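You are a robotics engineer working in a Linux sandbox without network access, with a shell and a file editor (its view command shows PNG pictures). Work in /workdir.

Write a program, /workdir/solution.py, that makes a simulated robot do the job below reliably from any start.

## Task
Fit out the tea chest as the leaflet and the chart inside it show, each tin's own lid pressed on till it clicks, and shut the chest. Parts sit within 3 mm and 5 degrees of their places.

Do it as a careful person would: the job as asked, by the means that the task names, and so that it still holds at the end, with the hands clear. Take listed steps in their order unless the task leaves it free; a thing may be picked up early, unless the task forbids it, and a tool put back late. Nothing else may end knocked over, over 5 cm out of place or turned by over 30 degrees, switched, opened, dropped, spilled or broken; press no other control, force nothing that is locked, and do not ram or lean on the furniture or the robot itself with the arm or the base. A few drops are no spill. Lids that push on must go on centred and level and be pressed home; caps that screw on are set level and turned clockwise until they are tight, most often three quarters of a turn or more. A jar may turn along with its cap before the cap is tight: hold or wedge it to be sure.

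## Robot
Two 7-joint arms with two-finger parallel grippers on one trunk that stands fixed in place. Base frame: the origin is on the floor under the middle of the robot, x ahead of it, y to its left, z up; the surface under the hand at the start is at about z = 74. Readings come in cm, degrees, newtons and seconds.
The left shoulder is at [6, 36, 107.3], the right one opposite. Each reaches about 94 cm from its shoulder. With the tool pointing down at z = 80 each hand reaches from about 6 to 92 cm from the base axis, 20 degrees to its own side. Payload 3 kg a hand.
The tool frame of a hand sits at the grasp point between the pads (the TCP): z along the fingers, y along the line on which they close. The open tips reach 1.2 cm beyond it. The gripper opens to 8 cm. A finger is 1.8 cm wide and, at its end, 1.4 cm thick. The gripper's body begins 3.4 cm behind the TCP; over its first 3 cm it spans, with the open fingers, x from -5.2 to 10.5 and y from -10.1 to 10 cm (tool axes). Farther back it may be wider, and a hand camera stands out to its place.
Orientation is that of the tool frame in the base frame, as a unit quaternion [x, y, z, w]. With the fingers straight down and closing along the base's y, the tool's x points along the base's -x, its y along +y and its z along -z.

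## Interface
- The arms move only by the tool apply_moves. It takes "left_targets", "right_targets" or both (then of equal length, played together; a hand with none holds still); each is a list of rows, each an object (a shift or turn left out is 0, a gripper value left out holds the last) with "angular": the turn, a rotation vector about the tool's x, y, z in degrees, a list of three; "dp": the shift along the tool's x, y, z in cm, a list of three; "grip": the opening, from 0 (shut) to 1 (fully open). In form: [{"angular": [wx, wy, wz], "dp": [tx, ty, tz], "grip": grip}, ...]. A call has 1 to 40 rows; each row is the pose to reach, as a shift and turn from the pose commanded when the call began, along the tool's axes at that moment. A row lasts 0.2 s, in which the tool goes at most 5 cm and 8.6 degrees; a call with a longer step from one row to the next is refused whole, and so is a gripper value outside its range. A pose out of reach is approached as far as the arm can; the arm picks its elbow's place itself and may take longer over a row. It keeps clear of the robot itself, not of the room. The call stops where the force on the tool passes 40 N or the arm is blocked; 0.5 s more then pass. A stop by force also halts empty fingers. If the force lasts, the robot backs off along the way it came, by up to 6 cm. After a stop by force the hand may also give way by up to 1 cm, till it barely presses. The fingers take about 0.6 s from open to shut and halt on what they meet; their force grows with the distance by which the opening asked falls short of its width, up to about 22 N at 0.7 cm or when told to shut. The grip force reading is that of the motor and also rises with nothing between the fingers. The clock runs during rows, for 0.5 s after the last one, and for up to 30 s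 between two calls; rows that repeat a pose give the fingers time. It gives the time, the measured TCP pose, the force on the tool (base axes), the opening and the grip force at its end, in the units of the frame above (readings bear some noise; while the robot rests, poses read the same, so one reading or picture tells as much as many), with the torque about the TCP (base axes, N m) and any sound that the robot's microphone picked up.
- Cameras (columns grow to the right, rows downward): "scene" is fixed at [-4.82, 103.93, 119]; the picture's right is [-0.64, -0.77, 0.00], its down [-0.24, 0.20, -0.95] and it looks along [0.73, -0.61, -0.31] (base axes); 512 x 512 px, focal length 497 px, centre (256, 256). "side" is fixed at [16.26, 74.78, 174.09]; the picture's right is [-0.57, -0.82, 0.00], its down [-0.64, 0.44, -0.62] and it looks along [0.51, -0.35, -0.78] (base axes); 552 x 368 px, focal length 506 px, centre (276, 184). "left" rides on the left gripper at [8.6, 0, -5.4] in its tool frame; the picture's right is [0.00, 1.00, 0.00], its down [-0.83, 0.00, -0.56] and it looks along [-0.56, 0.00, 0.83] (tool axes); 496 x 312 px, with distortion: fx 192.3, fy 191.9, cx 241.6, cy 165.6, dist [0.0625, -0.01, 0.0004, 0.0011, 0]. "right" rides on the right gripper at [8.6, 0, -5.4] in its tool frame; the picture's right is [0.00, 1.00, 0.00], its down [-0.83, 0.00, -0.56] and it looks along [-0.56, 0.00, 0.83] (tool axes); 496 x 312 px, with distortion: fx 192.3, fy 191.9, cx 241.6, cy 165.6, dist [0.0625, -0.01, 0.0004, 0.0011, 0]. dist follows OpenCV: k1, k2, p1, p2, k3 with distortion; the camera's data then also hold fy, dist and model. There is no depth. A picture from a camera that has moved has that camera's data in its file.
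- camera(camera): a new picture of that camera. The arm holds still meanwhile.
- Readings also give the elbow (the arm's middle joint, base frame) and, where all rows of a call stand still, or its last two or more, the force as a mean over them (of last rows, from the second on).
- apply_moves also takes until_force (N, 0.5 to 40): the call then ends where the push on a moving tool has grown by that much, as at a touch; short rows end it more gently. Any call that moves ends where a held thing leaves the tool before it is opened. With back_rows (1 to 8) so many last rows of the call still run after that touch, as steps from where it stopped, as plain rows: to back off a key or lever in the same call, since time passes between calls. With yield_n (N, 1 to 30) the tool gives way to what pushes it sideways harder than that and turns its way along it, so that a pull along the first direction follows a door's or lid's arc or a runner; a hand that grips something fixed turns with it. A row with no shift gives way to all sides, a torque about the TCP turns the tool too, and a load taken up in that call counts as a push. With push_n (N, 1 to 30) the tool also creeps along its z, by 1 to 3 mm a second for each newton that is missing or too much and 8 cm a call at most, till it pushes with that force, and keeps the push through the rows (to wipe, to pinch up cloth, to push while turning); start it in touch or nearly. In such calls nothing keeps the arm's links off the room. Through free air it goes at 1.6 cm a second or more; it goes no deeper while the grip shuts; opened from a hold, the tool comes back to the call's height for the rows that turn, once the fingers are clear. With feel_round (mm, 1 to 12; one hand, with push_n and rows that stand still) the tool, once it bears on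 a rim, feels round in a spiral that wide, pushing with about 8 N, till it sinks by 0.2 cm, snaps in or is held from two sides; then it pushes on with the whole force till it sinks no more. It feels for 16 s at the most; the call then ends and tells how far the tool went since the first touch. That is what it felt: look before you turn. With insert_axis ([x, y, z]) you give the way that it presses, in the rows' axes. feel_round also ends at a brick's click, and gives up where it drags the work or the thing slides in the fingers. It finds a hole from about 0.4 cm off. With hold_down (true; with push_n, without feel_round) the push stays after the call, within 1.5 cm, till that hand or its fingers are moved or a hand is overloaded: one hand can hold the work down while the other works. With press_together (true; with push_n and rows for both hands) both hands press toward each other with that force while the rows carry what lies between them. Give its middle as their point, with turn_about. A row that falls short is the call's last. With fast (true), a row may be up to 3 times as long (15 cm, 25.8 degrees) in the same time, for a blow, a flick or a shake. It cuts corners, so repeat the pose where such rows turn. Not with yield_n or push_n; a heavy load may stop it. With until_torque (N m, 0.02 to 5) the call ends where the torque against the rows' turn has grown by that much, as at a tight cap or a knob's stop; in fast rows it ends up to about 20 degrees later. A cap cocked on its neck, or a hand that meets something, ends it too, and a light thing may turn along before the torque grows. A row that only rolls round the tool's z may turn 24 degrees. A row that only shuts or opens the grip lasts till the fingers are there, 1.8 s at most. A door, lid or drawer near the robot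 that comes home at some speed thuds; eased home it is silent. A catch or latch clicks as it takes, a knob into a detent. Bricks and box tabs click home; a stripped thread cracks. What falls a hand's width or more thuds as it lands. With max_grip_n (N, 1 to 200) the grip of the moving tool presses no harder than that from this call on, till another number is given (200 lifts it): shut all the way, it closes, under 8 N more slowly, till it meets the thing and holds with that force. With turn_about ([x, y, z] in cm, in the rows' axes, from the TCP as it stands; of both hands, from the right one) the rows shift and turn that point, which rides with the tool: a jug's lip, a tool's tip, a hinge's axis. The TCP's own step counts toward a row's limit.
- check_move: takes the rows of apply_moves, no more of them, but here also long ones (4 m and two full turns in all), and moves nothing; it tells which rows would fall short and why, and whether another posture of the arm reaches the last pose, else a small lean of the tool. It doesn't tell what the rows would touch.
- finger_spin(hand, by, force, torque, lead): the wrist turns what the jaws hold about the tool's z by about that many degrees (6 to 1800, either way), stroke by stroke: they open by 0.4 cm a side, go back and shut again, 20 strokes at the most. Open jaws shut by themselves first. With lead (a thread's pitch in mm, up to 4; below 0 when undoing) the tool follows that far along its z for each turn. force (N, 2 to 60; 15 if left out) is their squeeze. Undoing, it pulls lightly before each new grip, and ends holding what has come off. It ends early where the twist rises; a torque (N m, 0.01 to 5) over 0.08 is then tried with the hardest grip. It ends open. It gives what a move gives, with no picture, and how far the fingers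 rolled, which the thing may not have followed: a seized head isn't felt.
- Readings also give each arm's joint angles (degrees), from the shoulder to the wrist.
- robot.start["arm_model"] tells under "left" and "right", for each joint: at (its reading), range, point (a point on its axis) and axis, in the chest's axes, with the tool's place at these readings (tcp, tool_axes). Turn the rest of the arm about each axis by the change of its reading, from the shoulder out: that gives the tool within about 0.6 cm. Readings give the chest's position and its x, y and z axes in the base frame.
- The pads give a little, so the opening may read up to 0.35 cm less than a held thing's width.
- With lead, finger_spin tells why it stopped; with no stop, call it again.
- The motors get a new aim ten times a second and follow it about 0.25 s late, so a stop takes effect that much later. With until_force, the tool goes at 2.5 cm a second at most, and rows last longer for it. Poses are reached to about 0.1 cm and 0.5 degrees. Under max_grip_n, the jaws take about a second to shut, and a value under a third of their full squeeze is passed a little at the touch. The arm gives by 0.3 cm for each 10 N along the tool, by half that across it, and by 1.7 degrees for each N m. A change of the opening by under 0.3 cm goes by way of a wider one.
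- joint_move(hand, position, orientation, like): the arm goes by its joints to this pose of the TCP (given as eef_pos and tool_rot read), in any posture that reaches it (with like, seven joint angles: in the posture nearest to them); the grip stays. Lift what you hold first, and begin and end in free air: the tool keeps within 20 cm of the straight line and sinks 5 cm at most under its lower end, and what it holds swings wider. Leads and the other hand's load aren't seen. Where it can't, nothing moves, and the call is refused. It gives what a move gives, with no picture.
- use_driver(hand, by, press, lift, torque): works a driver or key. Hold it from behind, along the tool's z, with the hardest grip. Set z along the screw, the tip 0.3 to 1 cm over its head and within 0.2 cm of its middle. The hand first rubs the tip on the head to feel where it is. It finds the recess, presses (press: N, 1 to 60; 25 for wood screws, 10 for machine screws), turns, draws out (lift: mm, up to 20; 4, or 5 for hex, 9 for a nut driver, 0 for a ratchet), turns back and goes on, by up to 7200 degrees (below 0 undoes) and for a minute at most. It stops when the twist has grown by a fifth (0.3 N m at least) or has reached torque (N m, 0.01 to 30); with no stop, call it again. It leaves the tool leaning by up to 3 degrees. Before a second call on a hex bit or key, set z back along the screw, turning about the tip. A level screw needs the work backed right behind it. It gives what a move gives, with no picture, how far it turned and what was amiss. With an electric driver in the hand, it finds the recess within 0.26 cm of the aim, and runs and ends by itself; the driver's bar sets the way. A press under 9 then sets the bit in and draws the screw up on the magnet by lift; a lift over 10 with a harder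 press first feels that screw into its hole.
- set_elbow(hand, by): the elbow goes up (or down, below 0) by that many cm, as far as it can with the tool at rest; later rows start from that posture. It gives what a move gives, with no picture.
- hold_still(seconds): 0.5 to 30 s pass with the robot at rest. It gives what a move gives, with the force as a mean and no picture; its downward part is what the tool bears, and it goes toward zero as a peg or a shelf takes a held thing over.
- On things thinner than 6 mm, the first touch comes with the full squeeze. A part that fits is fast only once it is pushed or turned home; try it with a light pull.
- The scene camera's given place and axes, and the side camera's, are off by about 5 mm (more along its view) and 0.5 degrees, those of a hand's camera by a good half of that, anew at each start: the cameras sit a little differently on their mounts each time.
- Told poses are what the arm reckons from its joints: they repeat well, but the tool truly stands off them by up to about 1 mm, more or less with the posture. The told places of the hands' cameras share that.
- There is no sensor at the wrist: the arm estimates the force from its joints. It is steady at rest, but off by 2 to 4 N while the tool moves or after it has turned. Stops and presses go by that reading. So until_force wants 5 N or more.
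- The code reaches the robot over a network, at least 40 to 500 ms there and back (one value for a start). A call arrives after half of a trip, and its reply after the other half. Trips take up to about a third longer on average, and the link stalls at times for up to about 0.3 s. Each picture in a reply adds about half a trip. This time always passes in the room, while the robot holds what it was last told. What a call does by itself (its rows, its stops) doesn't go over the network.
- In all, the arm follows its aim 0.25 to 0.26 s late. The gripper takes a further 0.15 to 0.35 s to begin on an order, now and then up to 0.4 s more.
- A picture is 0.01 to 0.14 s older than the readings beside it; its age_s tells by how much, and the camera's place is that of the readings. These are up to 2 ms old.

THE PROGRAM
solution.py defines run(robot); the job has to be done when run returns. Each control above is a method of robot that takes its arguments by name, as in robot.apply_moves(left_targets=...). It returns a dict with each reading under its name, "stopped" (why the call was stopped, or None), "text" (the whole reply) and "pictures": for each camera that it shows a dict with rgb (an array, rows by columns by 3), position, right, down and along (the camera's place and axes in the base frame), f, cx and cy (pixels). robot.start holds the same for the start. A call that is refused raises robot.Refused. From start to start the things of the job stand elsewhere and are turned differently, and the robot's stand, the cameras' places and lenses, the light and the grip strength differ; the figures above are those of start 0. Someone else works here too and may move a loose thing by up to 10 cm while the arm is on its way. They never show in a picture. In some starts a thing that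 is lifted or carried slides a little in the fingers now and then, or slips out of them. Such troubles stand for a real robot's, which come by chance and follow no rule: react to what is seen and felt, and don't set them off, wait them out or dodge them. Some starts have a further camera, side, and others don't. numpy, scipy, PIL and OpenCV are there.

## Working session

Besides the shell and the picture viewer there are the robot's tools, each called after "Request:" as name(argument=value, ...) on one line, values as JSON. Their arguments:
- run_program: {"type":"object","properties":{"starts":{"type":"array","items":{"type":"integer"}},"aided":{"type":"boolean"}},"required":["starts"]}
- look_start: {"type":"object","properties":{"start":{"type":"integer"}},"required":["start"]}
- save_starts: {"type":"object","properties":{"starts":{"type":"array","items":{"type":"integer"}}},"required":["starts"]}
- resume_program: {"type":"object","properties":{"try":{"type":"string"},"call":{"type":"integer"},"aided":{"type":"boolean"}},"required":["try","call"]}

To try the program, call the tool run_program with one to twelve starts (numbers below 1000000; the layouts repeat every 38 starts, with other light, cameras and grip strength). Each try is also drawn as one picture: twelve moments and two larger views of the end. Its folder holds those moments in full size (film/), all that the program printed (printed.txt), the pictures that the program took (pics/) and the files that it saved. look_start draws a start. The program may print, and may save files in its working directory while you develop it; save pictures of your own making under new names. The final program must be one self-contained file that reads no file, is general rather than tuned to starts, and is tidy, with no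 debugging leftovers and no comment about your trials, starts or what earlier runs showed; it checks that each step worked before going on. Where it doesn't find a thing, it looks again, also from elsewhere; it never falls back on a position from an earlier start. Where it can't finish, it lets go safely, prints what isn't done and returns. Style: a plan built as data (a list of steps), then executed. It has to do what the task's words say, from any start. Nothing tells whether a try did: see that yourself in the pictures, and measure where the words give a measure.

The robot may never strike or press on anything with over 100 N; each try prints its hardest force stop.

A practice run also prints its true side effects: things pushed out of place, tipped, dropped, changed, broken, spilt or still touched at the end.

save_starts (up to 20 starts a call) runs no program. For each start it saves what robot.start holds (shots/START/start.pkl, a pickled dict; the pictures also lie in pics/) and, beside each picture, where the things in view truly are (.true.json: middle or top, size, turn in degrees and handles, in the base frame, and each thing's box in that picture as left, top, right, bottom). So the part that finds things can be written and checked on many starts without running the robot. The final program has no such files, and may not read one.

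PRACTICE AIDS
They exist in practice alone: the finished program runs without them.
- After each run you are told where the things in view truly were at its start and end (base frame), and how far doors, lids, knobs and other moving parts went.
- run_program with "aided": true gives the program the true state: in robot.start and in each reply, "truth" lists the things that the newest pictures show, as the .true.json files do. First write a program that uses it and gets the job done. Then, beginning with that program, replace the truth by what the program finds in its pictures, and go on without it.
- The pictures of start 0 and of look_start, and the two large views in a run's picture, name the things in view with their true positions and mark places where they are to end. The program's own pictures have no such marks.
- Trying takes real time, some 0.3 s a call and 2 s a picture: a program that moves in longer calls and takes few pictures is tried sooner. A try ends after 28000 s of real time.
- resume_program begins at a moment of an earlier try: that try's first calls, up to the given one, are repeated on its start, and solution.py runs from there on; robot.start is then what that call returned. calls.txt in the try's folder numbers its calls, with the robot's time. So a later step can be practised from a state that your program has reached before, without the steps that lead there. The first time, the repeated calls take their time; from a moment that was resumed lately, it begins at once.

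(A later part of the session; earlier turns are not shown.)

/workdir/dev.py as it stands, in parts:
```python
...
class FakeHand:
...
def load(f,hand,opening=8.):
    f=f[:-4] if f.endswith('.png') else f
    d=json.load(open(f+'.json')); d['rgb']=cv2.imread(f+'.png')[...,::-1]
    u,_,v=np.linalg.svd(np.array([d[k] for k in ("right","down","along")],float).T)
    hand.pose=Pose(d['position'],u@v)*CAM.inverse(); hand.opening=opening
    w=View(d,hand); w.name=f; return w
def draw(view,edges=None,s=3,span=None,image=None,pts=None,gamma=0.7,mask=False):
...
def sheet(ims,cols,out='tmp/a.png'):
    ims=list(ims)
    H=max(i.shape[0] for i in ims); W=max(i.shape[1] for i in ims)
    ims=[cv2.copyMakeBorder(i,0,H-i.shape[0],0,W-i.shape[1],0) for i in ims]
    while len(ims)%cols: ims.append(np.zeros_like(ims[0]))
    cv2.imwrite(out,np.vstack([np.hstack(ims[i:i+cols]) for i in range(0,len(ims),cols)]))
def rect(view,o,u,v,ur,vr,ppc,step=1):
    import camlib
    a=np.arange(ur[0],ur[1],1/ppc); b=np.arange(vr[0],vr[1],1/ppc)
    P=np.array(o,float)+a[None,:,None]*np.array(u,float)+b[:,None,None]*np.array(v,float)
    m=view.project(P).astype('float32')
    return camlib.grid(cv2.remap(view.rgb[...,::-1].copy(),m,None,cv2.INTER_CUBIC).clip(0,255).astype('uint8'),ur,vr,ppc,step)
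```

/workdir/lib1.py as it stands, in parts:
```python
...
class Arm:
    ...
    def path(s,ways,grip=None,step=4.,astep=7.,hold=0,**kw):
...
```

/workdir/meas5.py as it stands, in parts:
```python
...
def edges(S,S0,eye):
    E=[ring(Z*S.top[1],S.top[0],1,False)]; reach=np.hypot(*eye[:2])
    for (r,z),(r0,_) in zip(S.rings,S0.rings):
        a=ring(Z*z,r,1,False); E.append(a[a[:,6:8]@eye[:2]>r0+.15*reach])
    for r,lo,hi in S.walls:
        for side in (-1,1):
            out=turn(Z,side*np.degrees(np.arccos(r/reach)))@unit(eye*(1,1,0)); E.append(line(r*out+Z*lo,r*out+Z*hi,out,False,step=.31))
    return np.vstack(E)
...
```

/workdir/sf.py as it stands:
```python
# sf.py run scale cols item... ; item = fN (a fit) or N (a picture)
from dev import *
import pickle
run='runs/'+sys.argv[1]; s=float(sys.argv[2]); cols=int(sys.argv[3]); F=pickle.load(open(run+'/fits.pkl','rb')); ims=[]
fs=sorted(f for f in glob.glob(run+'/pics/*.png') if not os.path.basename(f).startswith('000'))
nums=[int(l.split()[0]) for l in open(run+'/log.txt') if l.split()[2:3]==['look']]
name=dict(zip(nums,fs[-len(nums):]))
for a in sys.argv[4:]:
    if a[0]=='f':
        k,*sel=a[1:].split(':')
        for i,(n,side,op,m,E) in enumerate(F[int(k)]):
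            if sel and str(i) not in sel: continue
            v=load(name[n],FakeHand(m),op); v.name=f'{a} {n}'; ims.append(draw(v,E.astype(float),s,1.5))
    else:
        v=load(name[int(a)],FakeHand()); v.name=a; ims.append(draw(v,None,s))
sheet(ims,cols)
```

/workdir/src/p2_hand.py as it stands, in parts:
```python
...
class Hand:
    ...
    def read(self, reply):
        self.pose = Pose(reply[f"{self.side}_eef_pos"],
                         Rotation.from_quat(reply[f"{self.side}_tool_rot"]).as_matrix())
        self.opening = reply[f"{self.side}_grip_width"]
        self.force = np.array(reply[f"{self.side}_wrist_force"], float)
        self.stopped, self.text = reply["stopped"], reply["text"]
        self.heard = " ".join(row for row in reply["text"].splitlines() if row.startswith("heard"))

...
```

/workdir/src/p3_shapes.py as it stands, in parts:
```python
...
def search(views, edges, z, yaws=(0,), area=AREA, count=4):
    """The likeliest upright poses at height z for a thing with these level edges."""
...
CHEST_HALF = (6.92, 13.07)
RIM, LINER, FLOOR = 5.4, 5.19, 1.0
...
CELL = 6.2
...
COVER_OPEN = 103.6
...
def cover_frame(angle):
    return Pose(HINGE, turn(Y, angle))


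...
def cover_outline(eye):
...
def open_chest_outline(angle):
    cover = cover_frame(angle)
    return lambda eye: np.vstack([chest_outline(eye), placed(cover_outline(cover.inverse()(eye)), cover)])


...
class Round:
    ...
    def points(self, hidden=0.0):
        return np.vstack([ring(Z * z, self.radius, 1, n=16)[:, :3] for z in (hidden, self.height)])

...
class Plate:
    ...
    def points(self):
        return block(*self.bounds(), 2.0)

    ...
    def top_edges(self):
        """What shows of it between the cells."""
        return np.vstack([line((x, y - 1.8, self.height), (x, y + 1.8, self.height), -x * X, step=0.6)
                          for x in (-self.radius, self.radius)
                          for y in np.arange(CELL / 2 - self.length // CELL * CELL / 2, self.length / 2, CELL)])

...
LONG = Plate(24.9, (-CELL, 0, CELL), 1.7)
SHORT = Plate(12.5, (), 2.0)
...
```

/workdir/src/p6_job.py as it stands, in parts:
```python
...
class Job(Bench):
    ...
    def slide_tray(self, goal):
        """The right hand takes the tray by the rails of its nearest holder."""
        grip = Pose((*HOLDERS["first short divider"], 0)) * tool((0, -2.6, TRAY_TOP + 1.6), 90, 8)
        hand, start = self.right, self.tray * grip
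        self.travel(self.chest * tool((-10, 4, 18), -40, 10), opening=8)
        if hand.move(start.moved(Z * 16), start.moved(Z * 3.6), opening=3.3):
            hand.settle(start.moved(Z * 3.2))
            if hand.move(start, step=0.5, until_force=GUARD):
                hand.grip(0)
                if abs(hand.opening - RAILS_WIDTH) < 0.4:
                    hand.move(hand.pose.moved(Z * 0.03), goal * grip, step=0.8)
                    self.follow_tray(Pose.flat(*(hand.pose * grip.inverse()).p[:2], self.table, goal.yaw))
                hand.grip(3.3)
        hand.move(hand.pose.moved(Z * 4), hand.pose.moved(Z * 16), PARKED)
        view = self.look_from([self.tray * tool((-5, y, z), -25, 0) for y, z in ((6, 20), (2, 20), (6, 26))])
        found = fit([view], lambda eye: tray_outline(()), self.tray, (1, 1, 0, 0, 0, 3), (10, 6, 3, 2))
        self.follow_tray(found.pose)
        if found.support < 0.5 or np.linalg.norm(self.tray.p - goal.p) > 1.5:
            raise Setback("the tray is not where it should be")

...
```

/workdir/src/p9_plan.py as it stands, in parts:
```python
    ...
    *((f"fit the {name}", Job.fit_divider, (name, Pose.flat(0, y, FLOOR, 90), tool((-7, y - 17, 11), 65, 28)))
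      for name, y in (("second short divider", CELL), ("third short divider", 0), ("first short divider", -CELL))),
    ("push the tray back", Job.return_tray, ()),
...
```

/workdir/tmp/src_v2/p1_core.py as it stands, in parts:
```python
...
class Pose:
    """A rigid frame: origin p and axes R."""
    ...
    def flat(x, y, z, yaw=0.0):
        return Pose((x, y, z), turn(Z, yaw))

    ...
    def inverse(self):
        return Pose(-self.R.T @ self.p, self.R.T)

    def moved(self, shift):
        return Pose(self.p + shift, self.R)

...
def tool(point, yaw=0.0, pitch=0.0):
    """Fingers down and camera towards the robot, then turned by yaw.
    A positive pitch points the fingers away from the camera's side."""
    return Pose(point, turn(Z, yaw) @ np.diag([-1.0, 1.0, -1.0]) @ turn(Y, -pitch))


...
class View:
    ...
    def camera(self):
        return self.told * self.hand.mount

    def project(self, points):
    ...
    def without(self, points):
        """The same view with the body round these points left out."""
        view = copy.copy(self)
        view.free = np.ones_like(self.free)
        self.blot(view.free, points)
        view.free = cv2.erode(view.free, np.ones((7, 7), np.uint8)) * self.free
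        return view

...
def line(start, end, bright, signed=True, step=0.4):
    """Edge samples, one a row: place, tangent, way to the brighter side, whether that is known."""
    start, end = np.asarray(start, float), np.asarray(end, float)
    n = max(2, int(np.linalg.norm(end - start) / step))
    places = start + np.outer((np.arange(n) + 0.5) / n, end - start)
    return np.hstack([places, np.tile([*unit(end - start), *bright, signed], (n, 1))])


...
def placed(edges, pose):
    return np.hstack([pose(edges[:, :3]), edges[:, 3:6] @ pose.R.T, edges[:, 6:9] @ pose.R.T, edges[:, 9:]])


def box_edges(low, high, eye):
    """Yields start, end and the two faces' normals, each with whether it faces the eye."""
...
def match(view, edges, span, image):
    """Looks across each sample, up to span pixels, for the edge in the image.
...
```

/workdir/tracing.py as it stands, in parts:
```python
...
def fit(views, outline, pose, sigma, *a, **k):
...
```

```bash
cd /workdir; sed -n '/=== step 2 after call 103/,$p' runs/020_start23/log.txt | grep -v "survey<\|sweep<\|<sweep" | cut -c1-200 | sed -n '28,80p'; python sf.py 020_start23 1.6 2 f23 f24 f26 f28:1
```

```text
   in hand [-0.09, -0.05, -0.03] [-0.2, -2.9, 0.1] 0.79 131
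!!! setback the long divider missed its grooves
    cpu 1.0
121 l get_clear<stand_back<recover n5  p[73.2, 29.7, 85.8] c[0.03, 1.83, 11.85] h-107 F[0.8, 0.2, -1.5] w0.55   
122 l get_clear<stand_back<recover n2  p[71.2, 29.7, 85.8] c[-1.86, 1.26, 11.84] h-107 F[1.1, 0.5, -0.6] w0.55   
123 r park_right<stand_back<recover n15  p[39.9, -18.0, 104.8] c[-17.89, -53.52, 30.82] h-0 F[1.1, 2.6, 2.1] w0.0 : [-1.4, -37.99, 139.0]  
124 l travel<put_back<stand_back n17  p[74.1, -6.7, 81.5] c[11.55, -32.77, 7.55] h-92 F[-0.7, 0.8, 0.7] w0.55   
125 l settle<put_back<stand_back n1  p[74.0, -6.6, 81.1] c[11.47, -32.69, 7.15] h-91 F[-0.3, 0.3, 1.5] w0.55   
126 l settle<put_back<stand_back n1  p[74.2, -6.7, 81.0] c[11.59, -32.7, 7.04] h-91 F[-0.6, 0.3, 1.2] w0.55   
127 l put_back<stand_back<recover n10 {'until_force': 7} p[74.2, -6.8, 79.6] c[11.62, -32.8, 5.65] h-91 F[0.4, 1.6, -0.4] w0.55  stopped in row 8 (left hand): F 
128 l grip<let_go<put_back n1  p[74.1, -6.7, 79.6] c[11.52, -32.76, 5.65] h-91 F[0.8, 0.6, -1.1] w2.15   
129 l put_back<stand_back<recover n3  p[74.2, -6.6, 82.6] c[11.57, -32.64, 8.68] h-91 F[-0.1, 0.9, -0.8] w2.15   
=== step 2 after call 145: fit the long divider
146 l travel<look_from<take_divider n18  p[70.2, -4.1, 87.0] c[7.28, -31.6, 13.04] h-41 F[-0.7, 1.0, 1.2] w8.0   
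147 l look look_from<take_divider<fit_divider
      fit#54 take_divider<fit_divider [147] d[-0.06, -0.16, 0.0] r[0.0, 0.0, 0.1] -> [73.99, -8.45, 74.86] -1.3 s0.66 n73 
148 l travel<look_from<take_divider n8  p[74.1, -6.7, 81.9] c[11.78, -32.86, 7.97] h-91 F[0.1, 0.6, 0.6] w2.76   
149 l look look_from<take_divider<fit_divider
      fit#55 take_divider<fit_divider [147, 149] d[-0.01, -0.0, 0.0] r[0.0, 0.0, 0.1] -> [73.98, -8.45, 74.86] -1.2 s0.78 n158 
150 l take_divider<fit_divider n1  p[74.0, -6.9, 80.7] c[11.73, -33.06, 6.74] h-91 F[0.5, 1.2, -0.4] w2.76   
151 l pick<take_divider<fit_divider n5 {'until_force': 7} p[74.0, -6.8, 78.3] c[11.73, -32.96, 4.35] h-91 F[0.6, -0.2, 0.2] w2.76   
152 l grip<pick<take_divider n1  p[74.0, -6.7, 78.3] c[11.77, -32.92, 4.38] h-91 F[2.1, 0.7, 0.7] w0.55   
153 l pick<take_divider<fit_divider n3  p[74.0, -6.8, 80.3] c[11.69, -32.97, 6.38] h-91 F[-1.1, -1.3, -1.9] w0.55   
154 l travel<fit_divider n17  p[72.1, 30.2, 83.7] c[-1.01, 1.79, 9.77] h-107 F[-0.2, -0.5, -1.7] w0.55   
155 r fit_divider n14  p[56.4, 26.8, 84.7] c[-15.04, -6.14, 10.73] h-2 F[-1.3, 2.6, 2.3] w0.0 : [26.3, -12.3, 117.01]  
156 l look watch_divider<fit_divider
157 r look watch_divider<fit_divider
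      fit#56 check_chest<watch_divider<fit_divider [156] d[0.05, -0.25, 0.0] r[0.0, 0.0, 0.4] -> [72.54, 27.95, 73.96] -16.9 s0.74 n81 
      fit#57 watch_divider<fit_divider [157] d[0.0, 0.0, 0.0] r[0.0, 0.0, 0.0] -> [72.54, 27.95, 73.96] -16.9 s0.83 n130 mount [-0.66, 0.01, -0.47] [0.13, 0.27, -0.01]
      fit#58 check_load<watch_divider<fit_divider [156, 157] d[-0.0, -0.0, 0.0] r[0.0, -0.0, 0.0] -> [72.04, 29.98, 83.71] 72.6 s0.82 n117 
   in hand [-0.24, -0.03, 0.09] [0.2, -0.1, 0.4] 0.82 117
158 l fit_divider n2  p[73.1, 29.7, 83.5] c[0.02, 1.84, 9.56] h-106 F[-0.4, -0.8, -1.8] w0.55   
159 l settle<fit_divider n1  p[73.1, 29.7, 83.6] c[0.02, 1.84, 9.68] h-106 F[-0.3, -0.5, -1.9] w0.55   
160 l fit_divider n22 {'until_force': 14} p[73.1, 29.8, 81.7] c[-0.01, 1.99, 7.75] h-107 F[0.6, 0.3, 0.9] w0.55   
161 l look watch_divider<fit_divider
162 r look watch_divider<fit_divider
      fit#59 check_chest<watch_divider<fit_divider [161] d[0.09, -0.22, 0.0] r[0.0, 0.0, 0.5] -> [72.57, 27.71, 73.96] -16.4 s0.49 n39 
      fit#60 watch_divider<fit_divider [162] d[0.0, 0.0, 0.0] r[0.0, 0.0, 0.0] -> [72.57, 27.71, 73.96] -16.4 s0.83 n139 mount [-0.94, 0.06, -0.46] [0.22, 0.38, -0.19]
      fit#61 check_load<watch_divider<fit_divider [161, 162] d[-0.01, -0.01, -0.01] r[0.0, -0.0, 0.0] -> [73.0, 29.63, 81.83] 72.8 s0.82 n142 
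   in hand [-0.26, -0.04, -0.05] [0.0, -0.3, 0.2] 0.82 142
163 l fit_divider n17 {'until_force': 18} p[73.1, 29.8, 78.4] c[-0.09, 2.13, 4.48] h-107 F[-0.2, 1.2, -0.2] w0.55  stopped in row 17 (left hand): F 
164 l grip<let_go<fit_divider n1  p[73.1, 29.8, 78.4] c[-0.11, 2.13, 4.43] h-107 F[0.0, 0.8, -0.8] w2.25   
165 l fit_divider n5  p[71.1, 30.4, 83.3] c[-2.16, 2.15, 9.38] h-107 F[0.9, -0.3, 0.4] w2.25   
166 r park_right<fit_divider n15  p[40.0, -18.1, 104.6] c[-18.28, -53.11, 30.68] h0 F[0.0, 3.2, 2.0] w0.0 : [-1.09, -38.3, 139.1]  
    cpu 1.1
```

View /workdir/tmp/a.png

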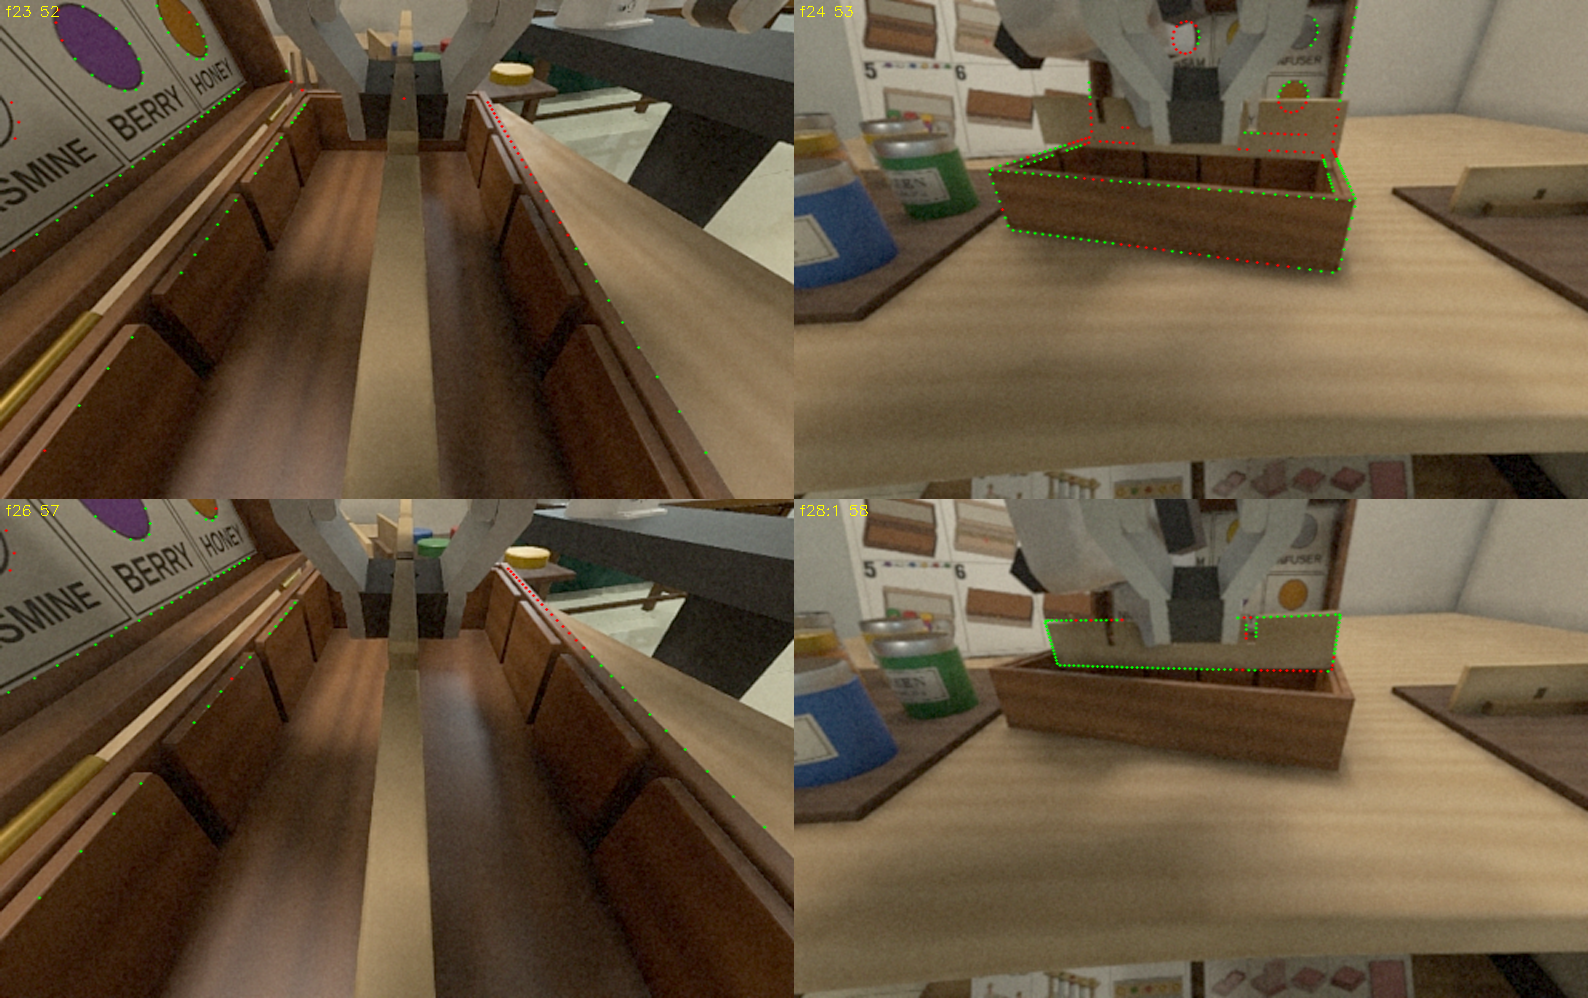

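```bash
cd /workdir; cat > rl.py <<'EOF'
from dev import *
import pickle,re
class Run:
    def __init__(s,name):
        d=s.d='runs/'+name; s.F=pickle.load(open(d+'/fits.pkl','rb')); s.S=pickle.load(open(d+'/states.pkl','rb'))
        fs=sorted(f for f in glob.glob(d+'/pics/*.png') if not os.path.basename(f).startswith('000'))
        s.L=open(d+'/log.txt').read().split('\n')
        nums=[int(l.split()[0]) for l in s.L if l.split()[2:3]==['look']]
        s.name=dict(zip(nums,fs[-len(nums):]))
    def views(s,k,hand=None):
        hs={}; out=[]
        for n,side,op,m,E in s.F[k]:
            h=hs.setdefault(side,hand or FakeHand(m)); v=load(s.name[n],h,op); v.name=str(n); v.number=n; out.append(v)
        return out
    def fits(s,pat): return [int(re.search(r'fit#(\d+)',l).group(1)) for l in s.L if 'fit#' in l and re.search(pat,l)]
    def pose(s,k):
        m=re.search(r'-> \[(.*?)\] (\S+)',[l for l in s.L if f'fit#{k} ' in l][0]); return Pose.flat(*eval(m.group(1)),float(m.group(2)))
    def chest(s,i): return Pose(s.S[i]['chest'][0],np.array(s.S[i]['chest'][1]))
EOF
cat > t14.py <<'EOF'
from rl import *
r=Run('020_start23'); k=r.fits('calibrate<look')[-1]; V=r.views(k); ch=r.chest(1)
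ims=[]
for v in (V[5],V[8],V[4]):
    ims.append(rect(v,ch((0,0,LINER)),ch.R[:,1]*-1,ch.R[:,0]*-1,(-14,14),(-7.5,7.5),28))
v=r.views(23)[0]
ims.append(rect(v,ch((0,0,LINER)),ch.R[:,1]*-1,ch.R[:,0]*-1,(-14,14),(-7.5,7.5),28))
ims=[(255*(i/255.)**0.6).astype('uint8') for i in ims]
sheet(ims,2)
EOF
python t14.py
```

```text
(no output)
```

View /workdir/tmp/a.png

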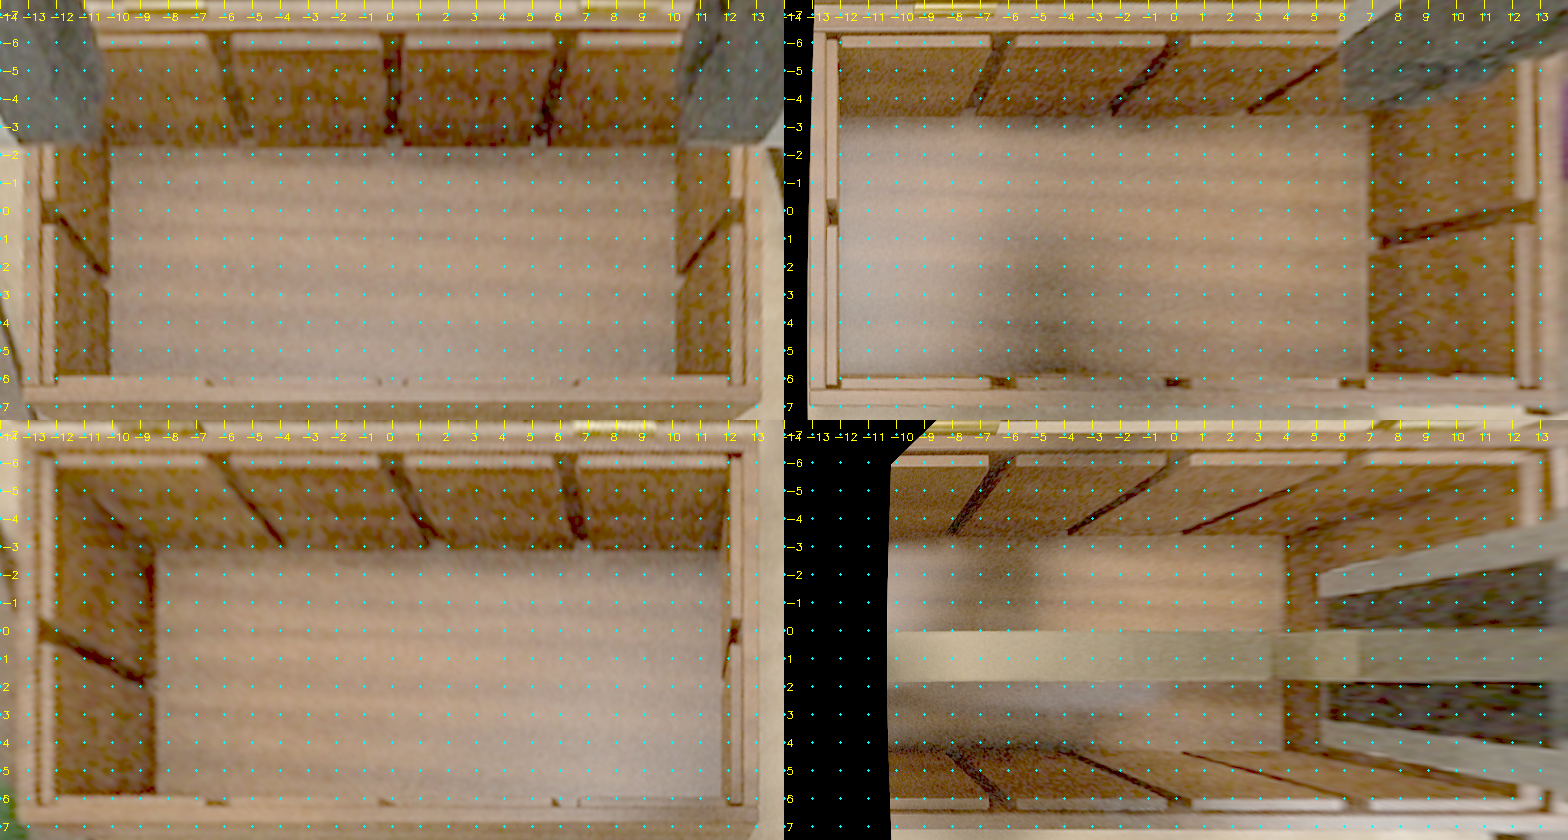

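```bash
cd /workdir; cat > t15.py <<'EOF'
from rl import *
# residuals of candidate edges in calibrated views
res={}
def add(key,v,E,ch):
    e,found,ac,ok=match(v,placed(E,ch),3,v.smooth)
    if not ok.any(): res.setdefault(key,[]).extend([np.nan]*len(e)); return
    at=v.project(e[:,:3]); g=np.sum((v.project(e[:,:3]+0.02*e[:,6:9])-at)*ac,1)/0.02
    d=np.sum((found-at)*ac,1)/g
    res.setdefault(key,[]).extend(np.where(ok,d,np.nan)[g>7])
for name in ['020_start23','020_start13','018_start8','018_start28','018_start13','018_start37']:
    r=Run(name); k=r.fits('fit#\d+ calibrate<look')[-1]; ch=r.chest(1)
    V=r.views(k)[4:]; k2=r.fits('check_chest<watch')[0]; V+=r.views(k2)
    for i,v in enumerate(V):
        eye=ch.inverse()(v.camera.p)
        for s in (-1,1):
            if eye[0]*s<3.8:
                for k in range(4):
                    lo=(k-2)*CELL+0.7; add(('liner',s,i),v,line((s*5.83,lo,LINER),(s*5.83,lo+CELL-1.4,LINER),s*X,step=.5),ch)
                for k in (-1,0,1):
                    for t in (-1,1):
                        near=(eye[1]-k*CELL)*t>0
                        add(('groove',s,i,'near' if near else 'far'),v,line((s*5.83,k*CELL+t*.42,3),(s*5.83,k*CELL+t*.42,4.9),t*Y,step=.4),ch)
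            if eye[1]*s<10:
                for t in (-1,1):
                    add(('end',s,i,'near' if eye[0]*t>0 else 'far'),v,line((t*.42,s*12.09,3),(t*.42,s*12.09,4.9),t*X,step=.4),ch)
for k in sorted(res):
    a=np.array(res[k]); 
    if len(a)>5: print(k,len(a),'found %.2f med %.3f mad %.3f'%(np.isfinite(a).mean(),np.nanmedian(a),np.nanmedian(abs(a-np.nanmedian(a)))))
EOF
python t15.py 2>/dev/null
```

```text
('end', -1, 4, 'far') 24 found 1.00 med -0.137 mad 0.035
('end', -1, 4, 'near') 24 found 1.00 med -0.061 mad 0.016
('groove', -1, 5, 'far') 24 found 0.38 med -0.111 mad 0.017
('groove', -1, 5, 'near') 24 found 0.92 med 0.129 mad 0.023
('groove', 1, 0, 'far') 24 found 1.00 med -0.089 mad 0.030
('groove', 1, 0, 'near') 24 found 1.00 med -0.104 mad 0.025
('groove', 1, 2, 'far') 72 found 1.00 med -0.109 mad 0.022
('groove', 1, 2, 'near') 72 found 1.00 med -0.071 mad 0.022
('groove', 1, 3, 'far') 24 found 1.00 med -0.083 mad 0.020
('groove', 1, 3, 'near') 24 found 1.00 med -0.087 mad 0.015
('groove', 1, 4, 'far') 46 found 1.00 med -0.097 mad 0.038
('groove', 1, 4, 'near') 48 found 1.00 med -0.052 mad 0.034
('groove', 1, 5, 'far') 44 found 0.93 med -0.105 mad 0.044
('groove', 1, 5, 'near') 48 found 1.00 med -0.033 mad 0.040
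('liner', -1, 5) 179 found 0.88 med 0.098 mad 0.032
('liner', 1, 4) 145 found 1.00 med 0.060 mad 0.017
('liner', 1, 5) 188 found 0.99 med 0.042 mad 0.021
```

```bash
cd /workdir; cat > t14.py <<'EOF'
from rl import *
ims=[]
for name in ('020_start23','020_start13'):
    r=Run(name); k=r.fits('calibrate<look')[-1]; V=r.views(k); ch=r.chest(1)
    ims.append(rect(V[6],ch((5.88,0,0)),ch.R[:,1]*-1,-Z,(-2,2),(-6,-3),110))
    v=r.views(r.fits('check_chest<watch')[0])[0]
    ims.append(rect(v,ch((5.88,6.2,0)),ch.R[:,1]*-1,-Z,(-2,2),(-6,-3),110))
    ims.append(rect(v,ch((0,6.2,LINER)),ch.R[:,1]*-1,-ch.R[:,0],(-2,2),(-7.5,-4.5),110))
ims=[(255*(i/255.)**0.5).astype('uint8') for i in ims]
sheet(ims,3)
EOF
python t14.py
```

```text
(no output)
```

View /workdir/tmp/a.png

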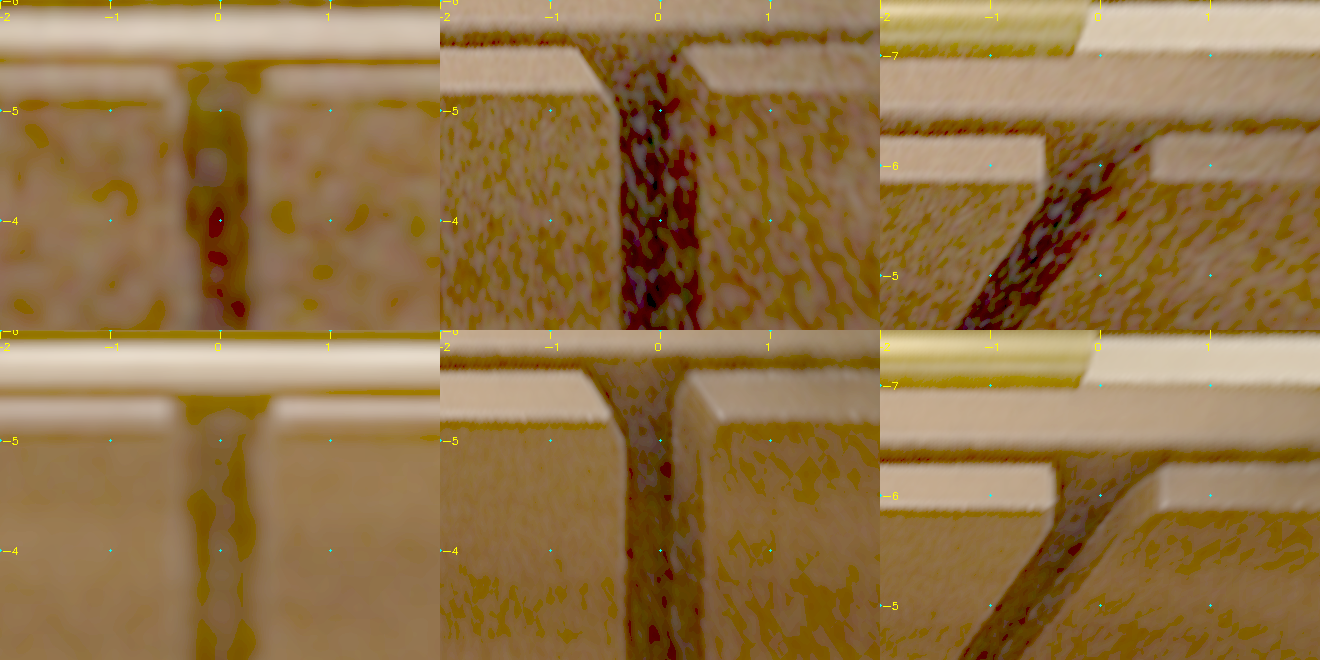

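```bash
cd /workdir; sed -n '/ 77 l get_clear/,$p' runs/020_start13/log.txt | grep -v "survey<\|sweep<\|<sweep" | cut -c1-330 | head -30; grep -h " 67 r" runs/020_start13/log.txt; python sf.py 020_start13 2.4 2 f35 f36:1 f38 f39:1; python - <<'EOF'
import cv2
im=cv2.imread('/workdir/tmp/a.png'); H,W=im.shape[0]//2,im.shape[1]//2
import numpy as np
t=[im[i*H:i*H+450,j*W+200:j*W+1000] for i in (0,1) for j in (0,1)]
cv2.imwrite('/workdir/tmp/a.png',np.vstack([np.hstack(t[:2]),np.hstack(t[2:])]))
EOF
```

```text
 77 l get_clear<stand_back<recover n2  p[76.6, 29.0, 86.5] c[-1.99, 2.32, 12.49] h-122 F[-0.1, -1.3, -1.0] w0.56   
 78 r park_right<stand_back<recover n15  p[40.0, -18.0, 104.9] c[-7.85, -56.94, 30.91] h0 F[0.0, 2.5, -3.4] w0.0 : [-1.29, -38.0, 139.09]  
=== step 2 after call 86: fit the long divider
 87 l travel<fit_divider n18  p[77.0, 28.1, 83.9] c[-1.14, 1.72, 9.9] h-121 F[1.6, -0.2, 0.2] w0.56   
 88 r fit_divider n14  p[60.7, 27.3, 85.0] c[-14.5, -7.62, 11.0] h-17 F[-0.8, 3.4, -3.5] w0.0 : [24.89, -9.5, 104.61]  ['right hand out of reach, approached as far as the arm can: row 14 (row 14: the arm is stretched; short by 1.5 cm and 0.0 degrees)']
 89 l look watch_divider<fit_divider
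 90 r look watch_divider<fit_divider
      fit#41 check_chest<watch_divider<fit_divider [89] d[0.02, -0.08, 0.0] r[0.0, 0.0, -0.1] -> [77.0, 25.98, 74.0] -32.3 s0.84 n86 
      fit#42 watch_divider<fit_divider [90] d[0.0, 0.0, 0.0] r[0.0, 0.0, 0.0] -> [77.0, 25.98, 74.0] -32.3 s0.85 n120 mount [0.19, 0.08, 0.33] [0.1, -0.11, -0.27]
      fit#43 check_load<watch_divider<fit_divider [89, 90] d[0.0, -0.0, 0.0] r[-0.0, -0.1, 0.1] -> [77.02, 28.17, 83.78] 58.3 s0.71 n99 
   in hand [0.09, 0.01, 0.09] [-0.0, 0.2, 0.3] 0.71 99
 91 l fit_divider n2  p[77.8, 27.5, 83.5] c[-0.07, 1.71, 9.47] h-123 F[1.2, -0.6, 0.0] w0.56   
 92 l settle<fit_divider n1  p[77.9, 27.5, 83.6] c[-0.09, 1.76, 9.55] h-122 F[0.7, -0.9, -0.2] w0.56   
 93 l fit_divider n21 {'until_force': 14} p[77.9, 27.6, 81.8] c[-0.1, 1.8, 7.79] h-122 F[-2.9, -1.4, 1.0] w0.54   
 94 l look watch_divider<fit_divider
 95 r look watch_divider<fit_divider
      fit#44 check_chest<watch_divider<fit_divider [94] d[0.03, 0.05, 0.0] r[0.0, 0.0, -0.2] -> [77.05, 26.0, 74.0] -32.5 s0.96 n72 
      fit#45 watch_divider<fit_divider [95] d[0.0, 0.0, 0.0] r[0.0, 0.0, 0.0] -> [77.05, 26.0, 74.0] -32.5 s0.81 n117 mount [0.19, 0.09, 0.38] [0.11, -0.11, -0.25]
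      fit#46 check_load<watch_divider<fit_divider [94, 95] d[0.0, 0.0, -0.0] r[-0.1, 0.1, -0.0] -> [77.94, 27.55, 81.88] 57.8 s0.82 n138 
   in hand [0.01, 0.07, -0.1] [-0.2, 0.1, -0.1] 0.82 138
 96 l fit_divider n17 {'until_force': 18} p[77.9, 27.6, 78.4] c[-0.13, 1.77, 4.4] h-122 F[-7.9, 1.4, 15.0] w0.54   
 97 l grip<let_go<fit_divider n1  p[77.9, 27.6, 78.4] c[-0.15, 1.76, 4.41] h-122 F[0.1, 0.0, -0.6] w2.24   
 98 l fit_divider n5  p[76.2, 28.6, 82.6] c[-2.12, 1.79, 8.61] h-122 F[0.8, 0.9, 0.5] w2.24   
 99 r park_right<fit_divider n15  p[40.0, -17.9, 105.0] c[-7.71, -56.97, 30.99] h-0 F[0.1, 1.9, -3.4] w0.0 : [-1.89, -36.29, 138.98]  
    cpu 0.8
 67 r fit_divider n15  p[60.3, 27.8, 85.4] c[-15.08, -7.37, 11.4] h-17 F[-0.1, 1.6, -4.1] w0.0 : [24.89, -9.4, 105.41]  ['right hand out of reach, approached as far as the arm can: row 15 (row 15: the arm is stretched; short by 1.4 cm and 0.0 degrees)']
```

View /workdir/tmp/a.png

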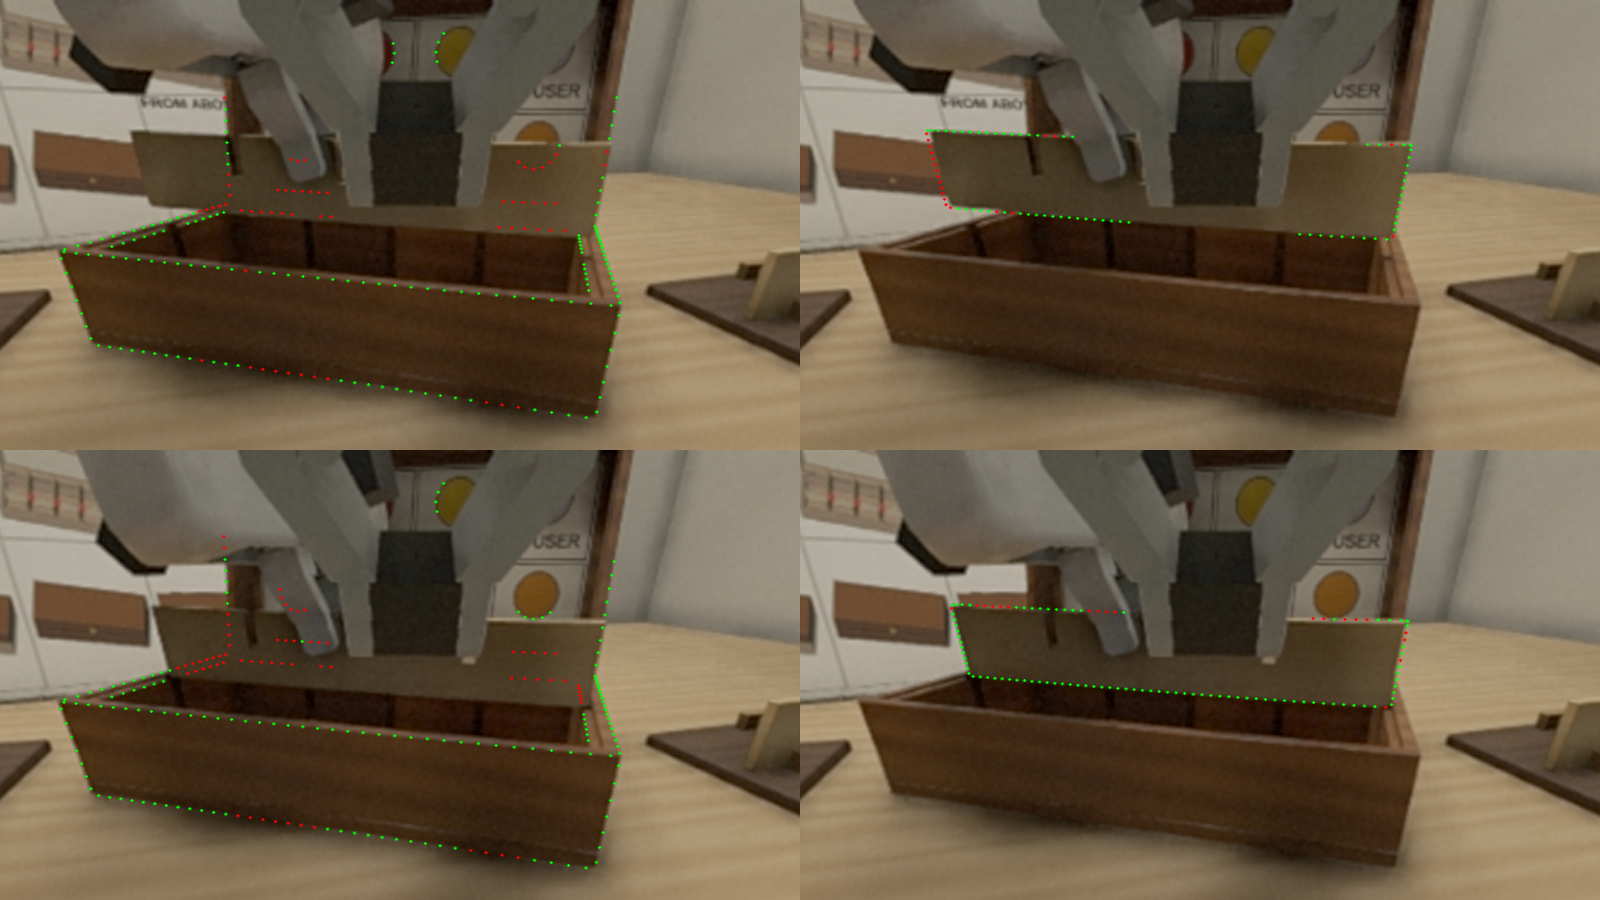

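```bash
cd /workdir; cp -r src tmp/src_v3; cat > t16.py <<'EOF'
from rl import *
PL={"long divider":Pose(Z*FLOOR),"second short divider":Pose.flat(0,CELL,FLOOR,90),"third short divider":Pose.flat(0,0,FLOOR,90),"first short divider":Pose.flat(0,-CELL,FLOOR,90)}
def mouths(p):
    z=LINER-FLOOR
    return np.vstack([line((x,s*(p.length/2-.36),z),(x,s*(p.length/2-.02),z),np.sign(x)*X,step=0.1) for x in(-.48,.48) for s in(-1,1)])
def co(eye,ix=5.87,front=True):
    (x, y), (inner_x, inner_y), edges = CHEST_HALF, (ix,12.09), []
    for start, end, ((n1, facing1), (n2, facing2)) in box_edges((-x, -y, 0.23), (x, y, RIM), eye):
        if min(start[0], end[0]) > 0 and start[1] != end[1]: continue
        if front and max(start[0],end[0])<0 and eye[0]>-3: continue
        if (facing1 > 0) != (facing2 > 0): edges.append(line(start, end, n1 + n2, step=0.7))
        elif facing1 > 0 and n2[2] > 0: edges.append(line(start, end, -n1, step=0.7))
    for side in (-1, 1):
        if eye[0]*side<inner_x-2 and (front or side>0):
          for k in range(4):
            low = (k - 2) * CELL + 0.7
            edges.append(line((side*inner_x, low, LINER), (side*inner_x, low + CELL - 1.4, LINER), side*X, step=0.7))
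        if eye[1] * side < inner_y - 2:
            for low in (-5.2, 0.7):
                edges.append(line((low, side * inner_y, LINER), (low + 4.5, side * inner_y, LINER), side * Y, step=0.7))
    return np.vstack(edges)
def model(kind,done):
    cover=cover_frame(COVER_OPEN)
    def f(eye):
        E=[placed((LONG if n[0]=='l' else SHORT).top_edges(),PL[n]) for n in done]
        if kind=='old': return np.vstack([open_chest_outline(COVER_OPEN)(eye),*E])
        E.append(co(eye))
        if 'm' in kind: E+=[placed(mouths(LONG if n[0]=='l' else SHORT),PL[n]) for n in PL if n not in done]
        if 'c' in kind and eye[0]<-3: E.append(placed(cover_outline(cover.inverse()(eye)),cover))
        return np.vstack(E)
    return f
out={}
for name in sorted(os.path.basename(d) for d in glob.glob('runs/0*') if d[5:8] in('007','018','020','010')):
    try: r=Run(name)
    except Exception as e: print(name,e); continue
    step=None; last=None
    for i,l in enumerate(r.L):
        if l.startswith('==='): step=int(l.split()[2]); nm=l.split('fit the ')[-1]; 
        if 'fit#' in l and 'check_chest<watch' in l: kc=int(re.search(r'fit#(\d+)',l).group(1))
        if 'fit#' in l and 'check_load<watch' in l: kl=int(re.search(r'fit#(\d+)',l).group(1))
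        if "'until_force': 18" in l and 'fit_divider' in l:
            v=r.views(kc)[0]; E=r.F[kl][0][4].astype(float); plate=LONG if nm[0]=='l' else SHORT
            done=list(PL)[:list(PL).index(nm)]
            ch=r.chest(step); 
            m=re.search(r' c\[(.*?)\]',r.L[i-7] if ' c[' in r.L[i-7] else [x for x in r.L[:i] if ' c[' in x][-1])
            g=ch*PL[nm]; tp=g.inverse()(v.tool.p); g=g.moved(Z*(tp[2]-3.5))
            held=Pose(v.tool.p,g.R)*Pose(-np.array([0,plate.offset,3.5]))
            d=fit([v],plate.outline,held,(0.2,0.01,0.05,0.01,0.01,1),(8,5,3,2,1.5))
            vv=v.without(d.pose(plate.points())); row=[]
            for kind in('old','n','nm','nmc'):
                f=fit([vv],model(kind,done),ch,(0.5,0.5,0,0,0,1.5),(5,3,2,1.5))
                e=(f.pose*PL[nm]).inverse()(d.pose([(0,plate.length/2,0),(0,-plate.length/2,0)]))[:,0]
                along=(ch*PL[nm]).inverse()(f.pose.p)[1]-(ch*PL[nm]).inverse()(ch.p)[1]
                out.setdefault((nm[0]=='l',kind),[]).append([*e,along,f.support]); row.append(f'{e[0]:5.2f} {e[1]:5.2f} a{along:5.2f} s{f.support:.2f}')
            print(name,nm[:3],' | '.join(row))
for k,a in out.items(): print(k,np.mean(a,0).round(3),np.std(a,0).round(3))
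EOF
python t16.py
```

```text
007_start0 [Errno 2] No such file or directory: 'runs/007_start0/fits.pkl'
007_start15 [Errno 2] No such file or directory: 'runs/007_start15/fits.pkl'
007_start3 [Errno 2] No such file or directory: 'runs/007_start3/fits.pkl'
007_start30 [Errno 2] No such file or directory: 'runs/007_start30/fits.pkl'
007_start35 [Errno 2] No such file or directory: 'runs/007_start35/fits.pkl'
018_start13 lon  0.00  0.10 a 0.01 s0.86 |  0.06  0.10 a 0.00 s0.91 |  0.10  0.08 a-0.02 s0.97 |  0.10  0.08 a-0.02 s0.97
018_start28 lon -0.09 -0.06 a-0.12 s0.71 | -0.05 -0.03 a 0.00 s0.53 | -0.04 -0.03 a-0.01 s0.73 | -0.04 -0.03 a-0.01 s0.73
018_start28 sec -0.06  0.02 a 0.08 s0.60 | -0.05  0.00 a 0.06 s0.56 | -0.05  0.01 a 0.06 s0.56 | -0.06  0.02 a 0.08 s0.60
018_start28 thi -0.06 -0.05 a 0.02 s0.72 | -0.05 -0.07 a 0.00 s0.68 | -0.05 -0.07 a 0.00 s0.65 | -0.06 -0.05 a 0.02 s0.70
018_start28 fir  0.08  0.09 a-0.01 s0.51 |  0.05  0.11 a-0.05 s0.53 |  0.05  0.11 a-0.05 s0.52 |  0.08  0.07 a 0.00 s0.48
018_start37 lon -0.11 -0.02 a-0.09 s0.80 | -0.10  0.20 a 0.00 s0.54 | -0.06 -0.01 a-0.08 s0.67 | -0.06 -0.01 a-0.08 s0.67
018_start8 lon -0.15  0.05 a 0.00 s0.82 |  0.01  0.03 a-0.00 s1.00 | -0.03  0.06 a 0.05 s0.99 | -0.03  0.06 a 0.05 s0.99
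018_start8 sec -0.04 -0.01 a 0.07 s0.67 | -0.04  0.00 a 0.08 s0.60 | -0.04  0.00 a 0.08 s0.60 | -0.04 -0.01 a 0.07 s0.66
018_start8 thi -0.02 -0.02 a 0.03 s0.70 | -0.02 -0.03 a 0.02 s0.65 | -0.02 -0.03 a 0.02 s0.64 | -0.02 -0.02 a 0.03 s0.68
018_start8 fir -0.08 -0.08 a 0.10 s0.72 | -0.08 -0.08 a 0.11 s0.68 | -0.08 -0.08 a 0.11 s0.66 | -0.08 -0.08 a 0.11 s0.71
020_start13 lon -0.04  0.05 a-0.01 s0.95 |  0.02  0.07 a-0.00 s0.87 |  0.03  0.06 a-0.01 s0.90 |  0.03  0.06 a-0.01 s0.90
020_start23 lon -0.02 -0.35 a-0.49 s0.53 | -0.01 -0.13 a-0.00 s0.47 | -0.01 -0.14 a-0.11 s0.51 | -0.01 -0.14 a-0.11 s0.51
(True, 'old') [-0.069 -0.037 -0.116  0.779] [0.053 0.149 0.173 0.134]
(True, 'n') [-0.011  0.04   0.     0.72 ] [0.052 0.104 0.    0.211]
(True, 'nm') [-0.004  0.004 -0.03   0.792] [0.053 0.075 0.05  0.174]
(True, 'nmc') [-0.004  0.004 -0.03   0.792] [0.053 0.075 0.05  0.174]
(False, 'old') [-0.03  -0.01   0.049  0.653] [0.051 0.053 0.04  0.075]
(False, 'n') [-0.032 -0.01   0.037  0.617] [0.039 0.064 0.052 0.056]
(False, 'nm') [-0.032 -0.009  0.038  0.606] [0.039 0.065 0.053 0.052]
(False, 'nmc') [-0.028 -0.012  0.052  0.637] [0.054 0.049 0.036 0.078]
```

```bash
cd /workdir; cat > t17.py <<'EOF'
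exec(open('t16.py').read().split('out={}')[0])
ims=[]
for name,i,step in(('020_start23',-1,2),('018_start28',1,2),('018_start28',7,5),('018_start8',5,4)):
    r=Run(name); k=r.fits('check_chest<watch')[i]; v=r.views(k)[0]; ch=r.chest(step); done=list(PL)[:step-2]
    f=fit([v],model('nmc',done),ch,(0.5,0.5,0,0,0,1.5),(5,3,2,1.5))
    ims.append(draw(v,placed(model('nmc',done)(f.pose.inverse()(v.camera.p)),f.pose),1.7,1.5))
sheet(ims,2)
EOF
python t17.py
```

```text
(no output)
```

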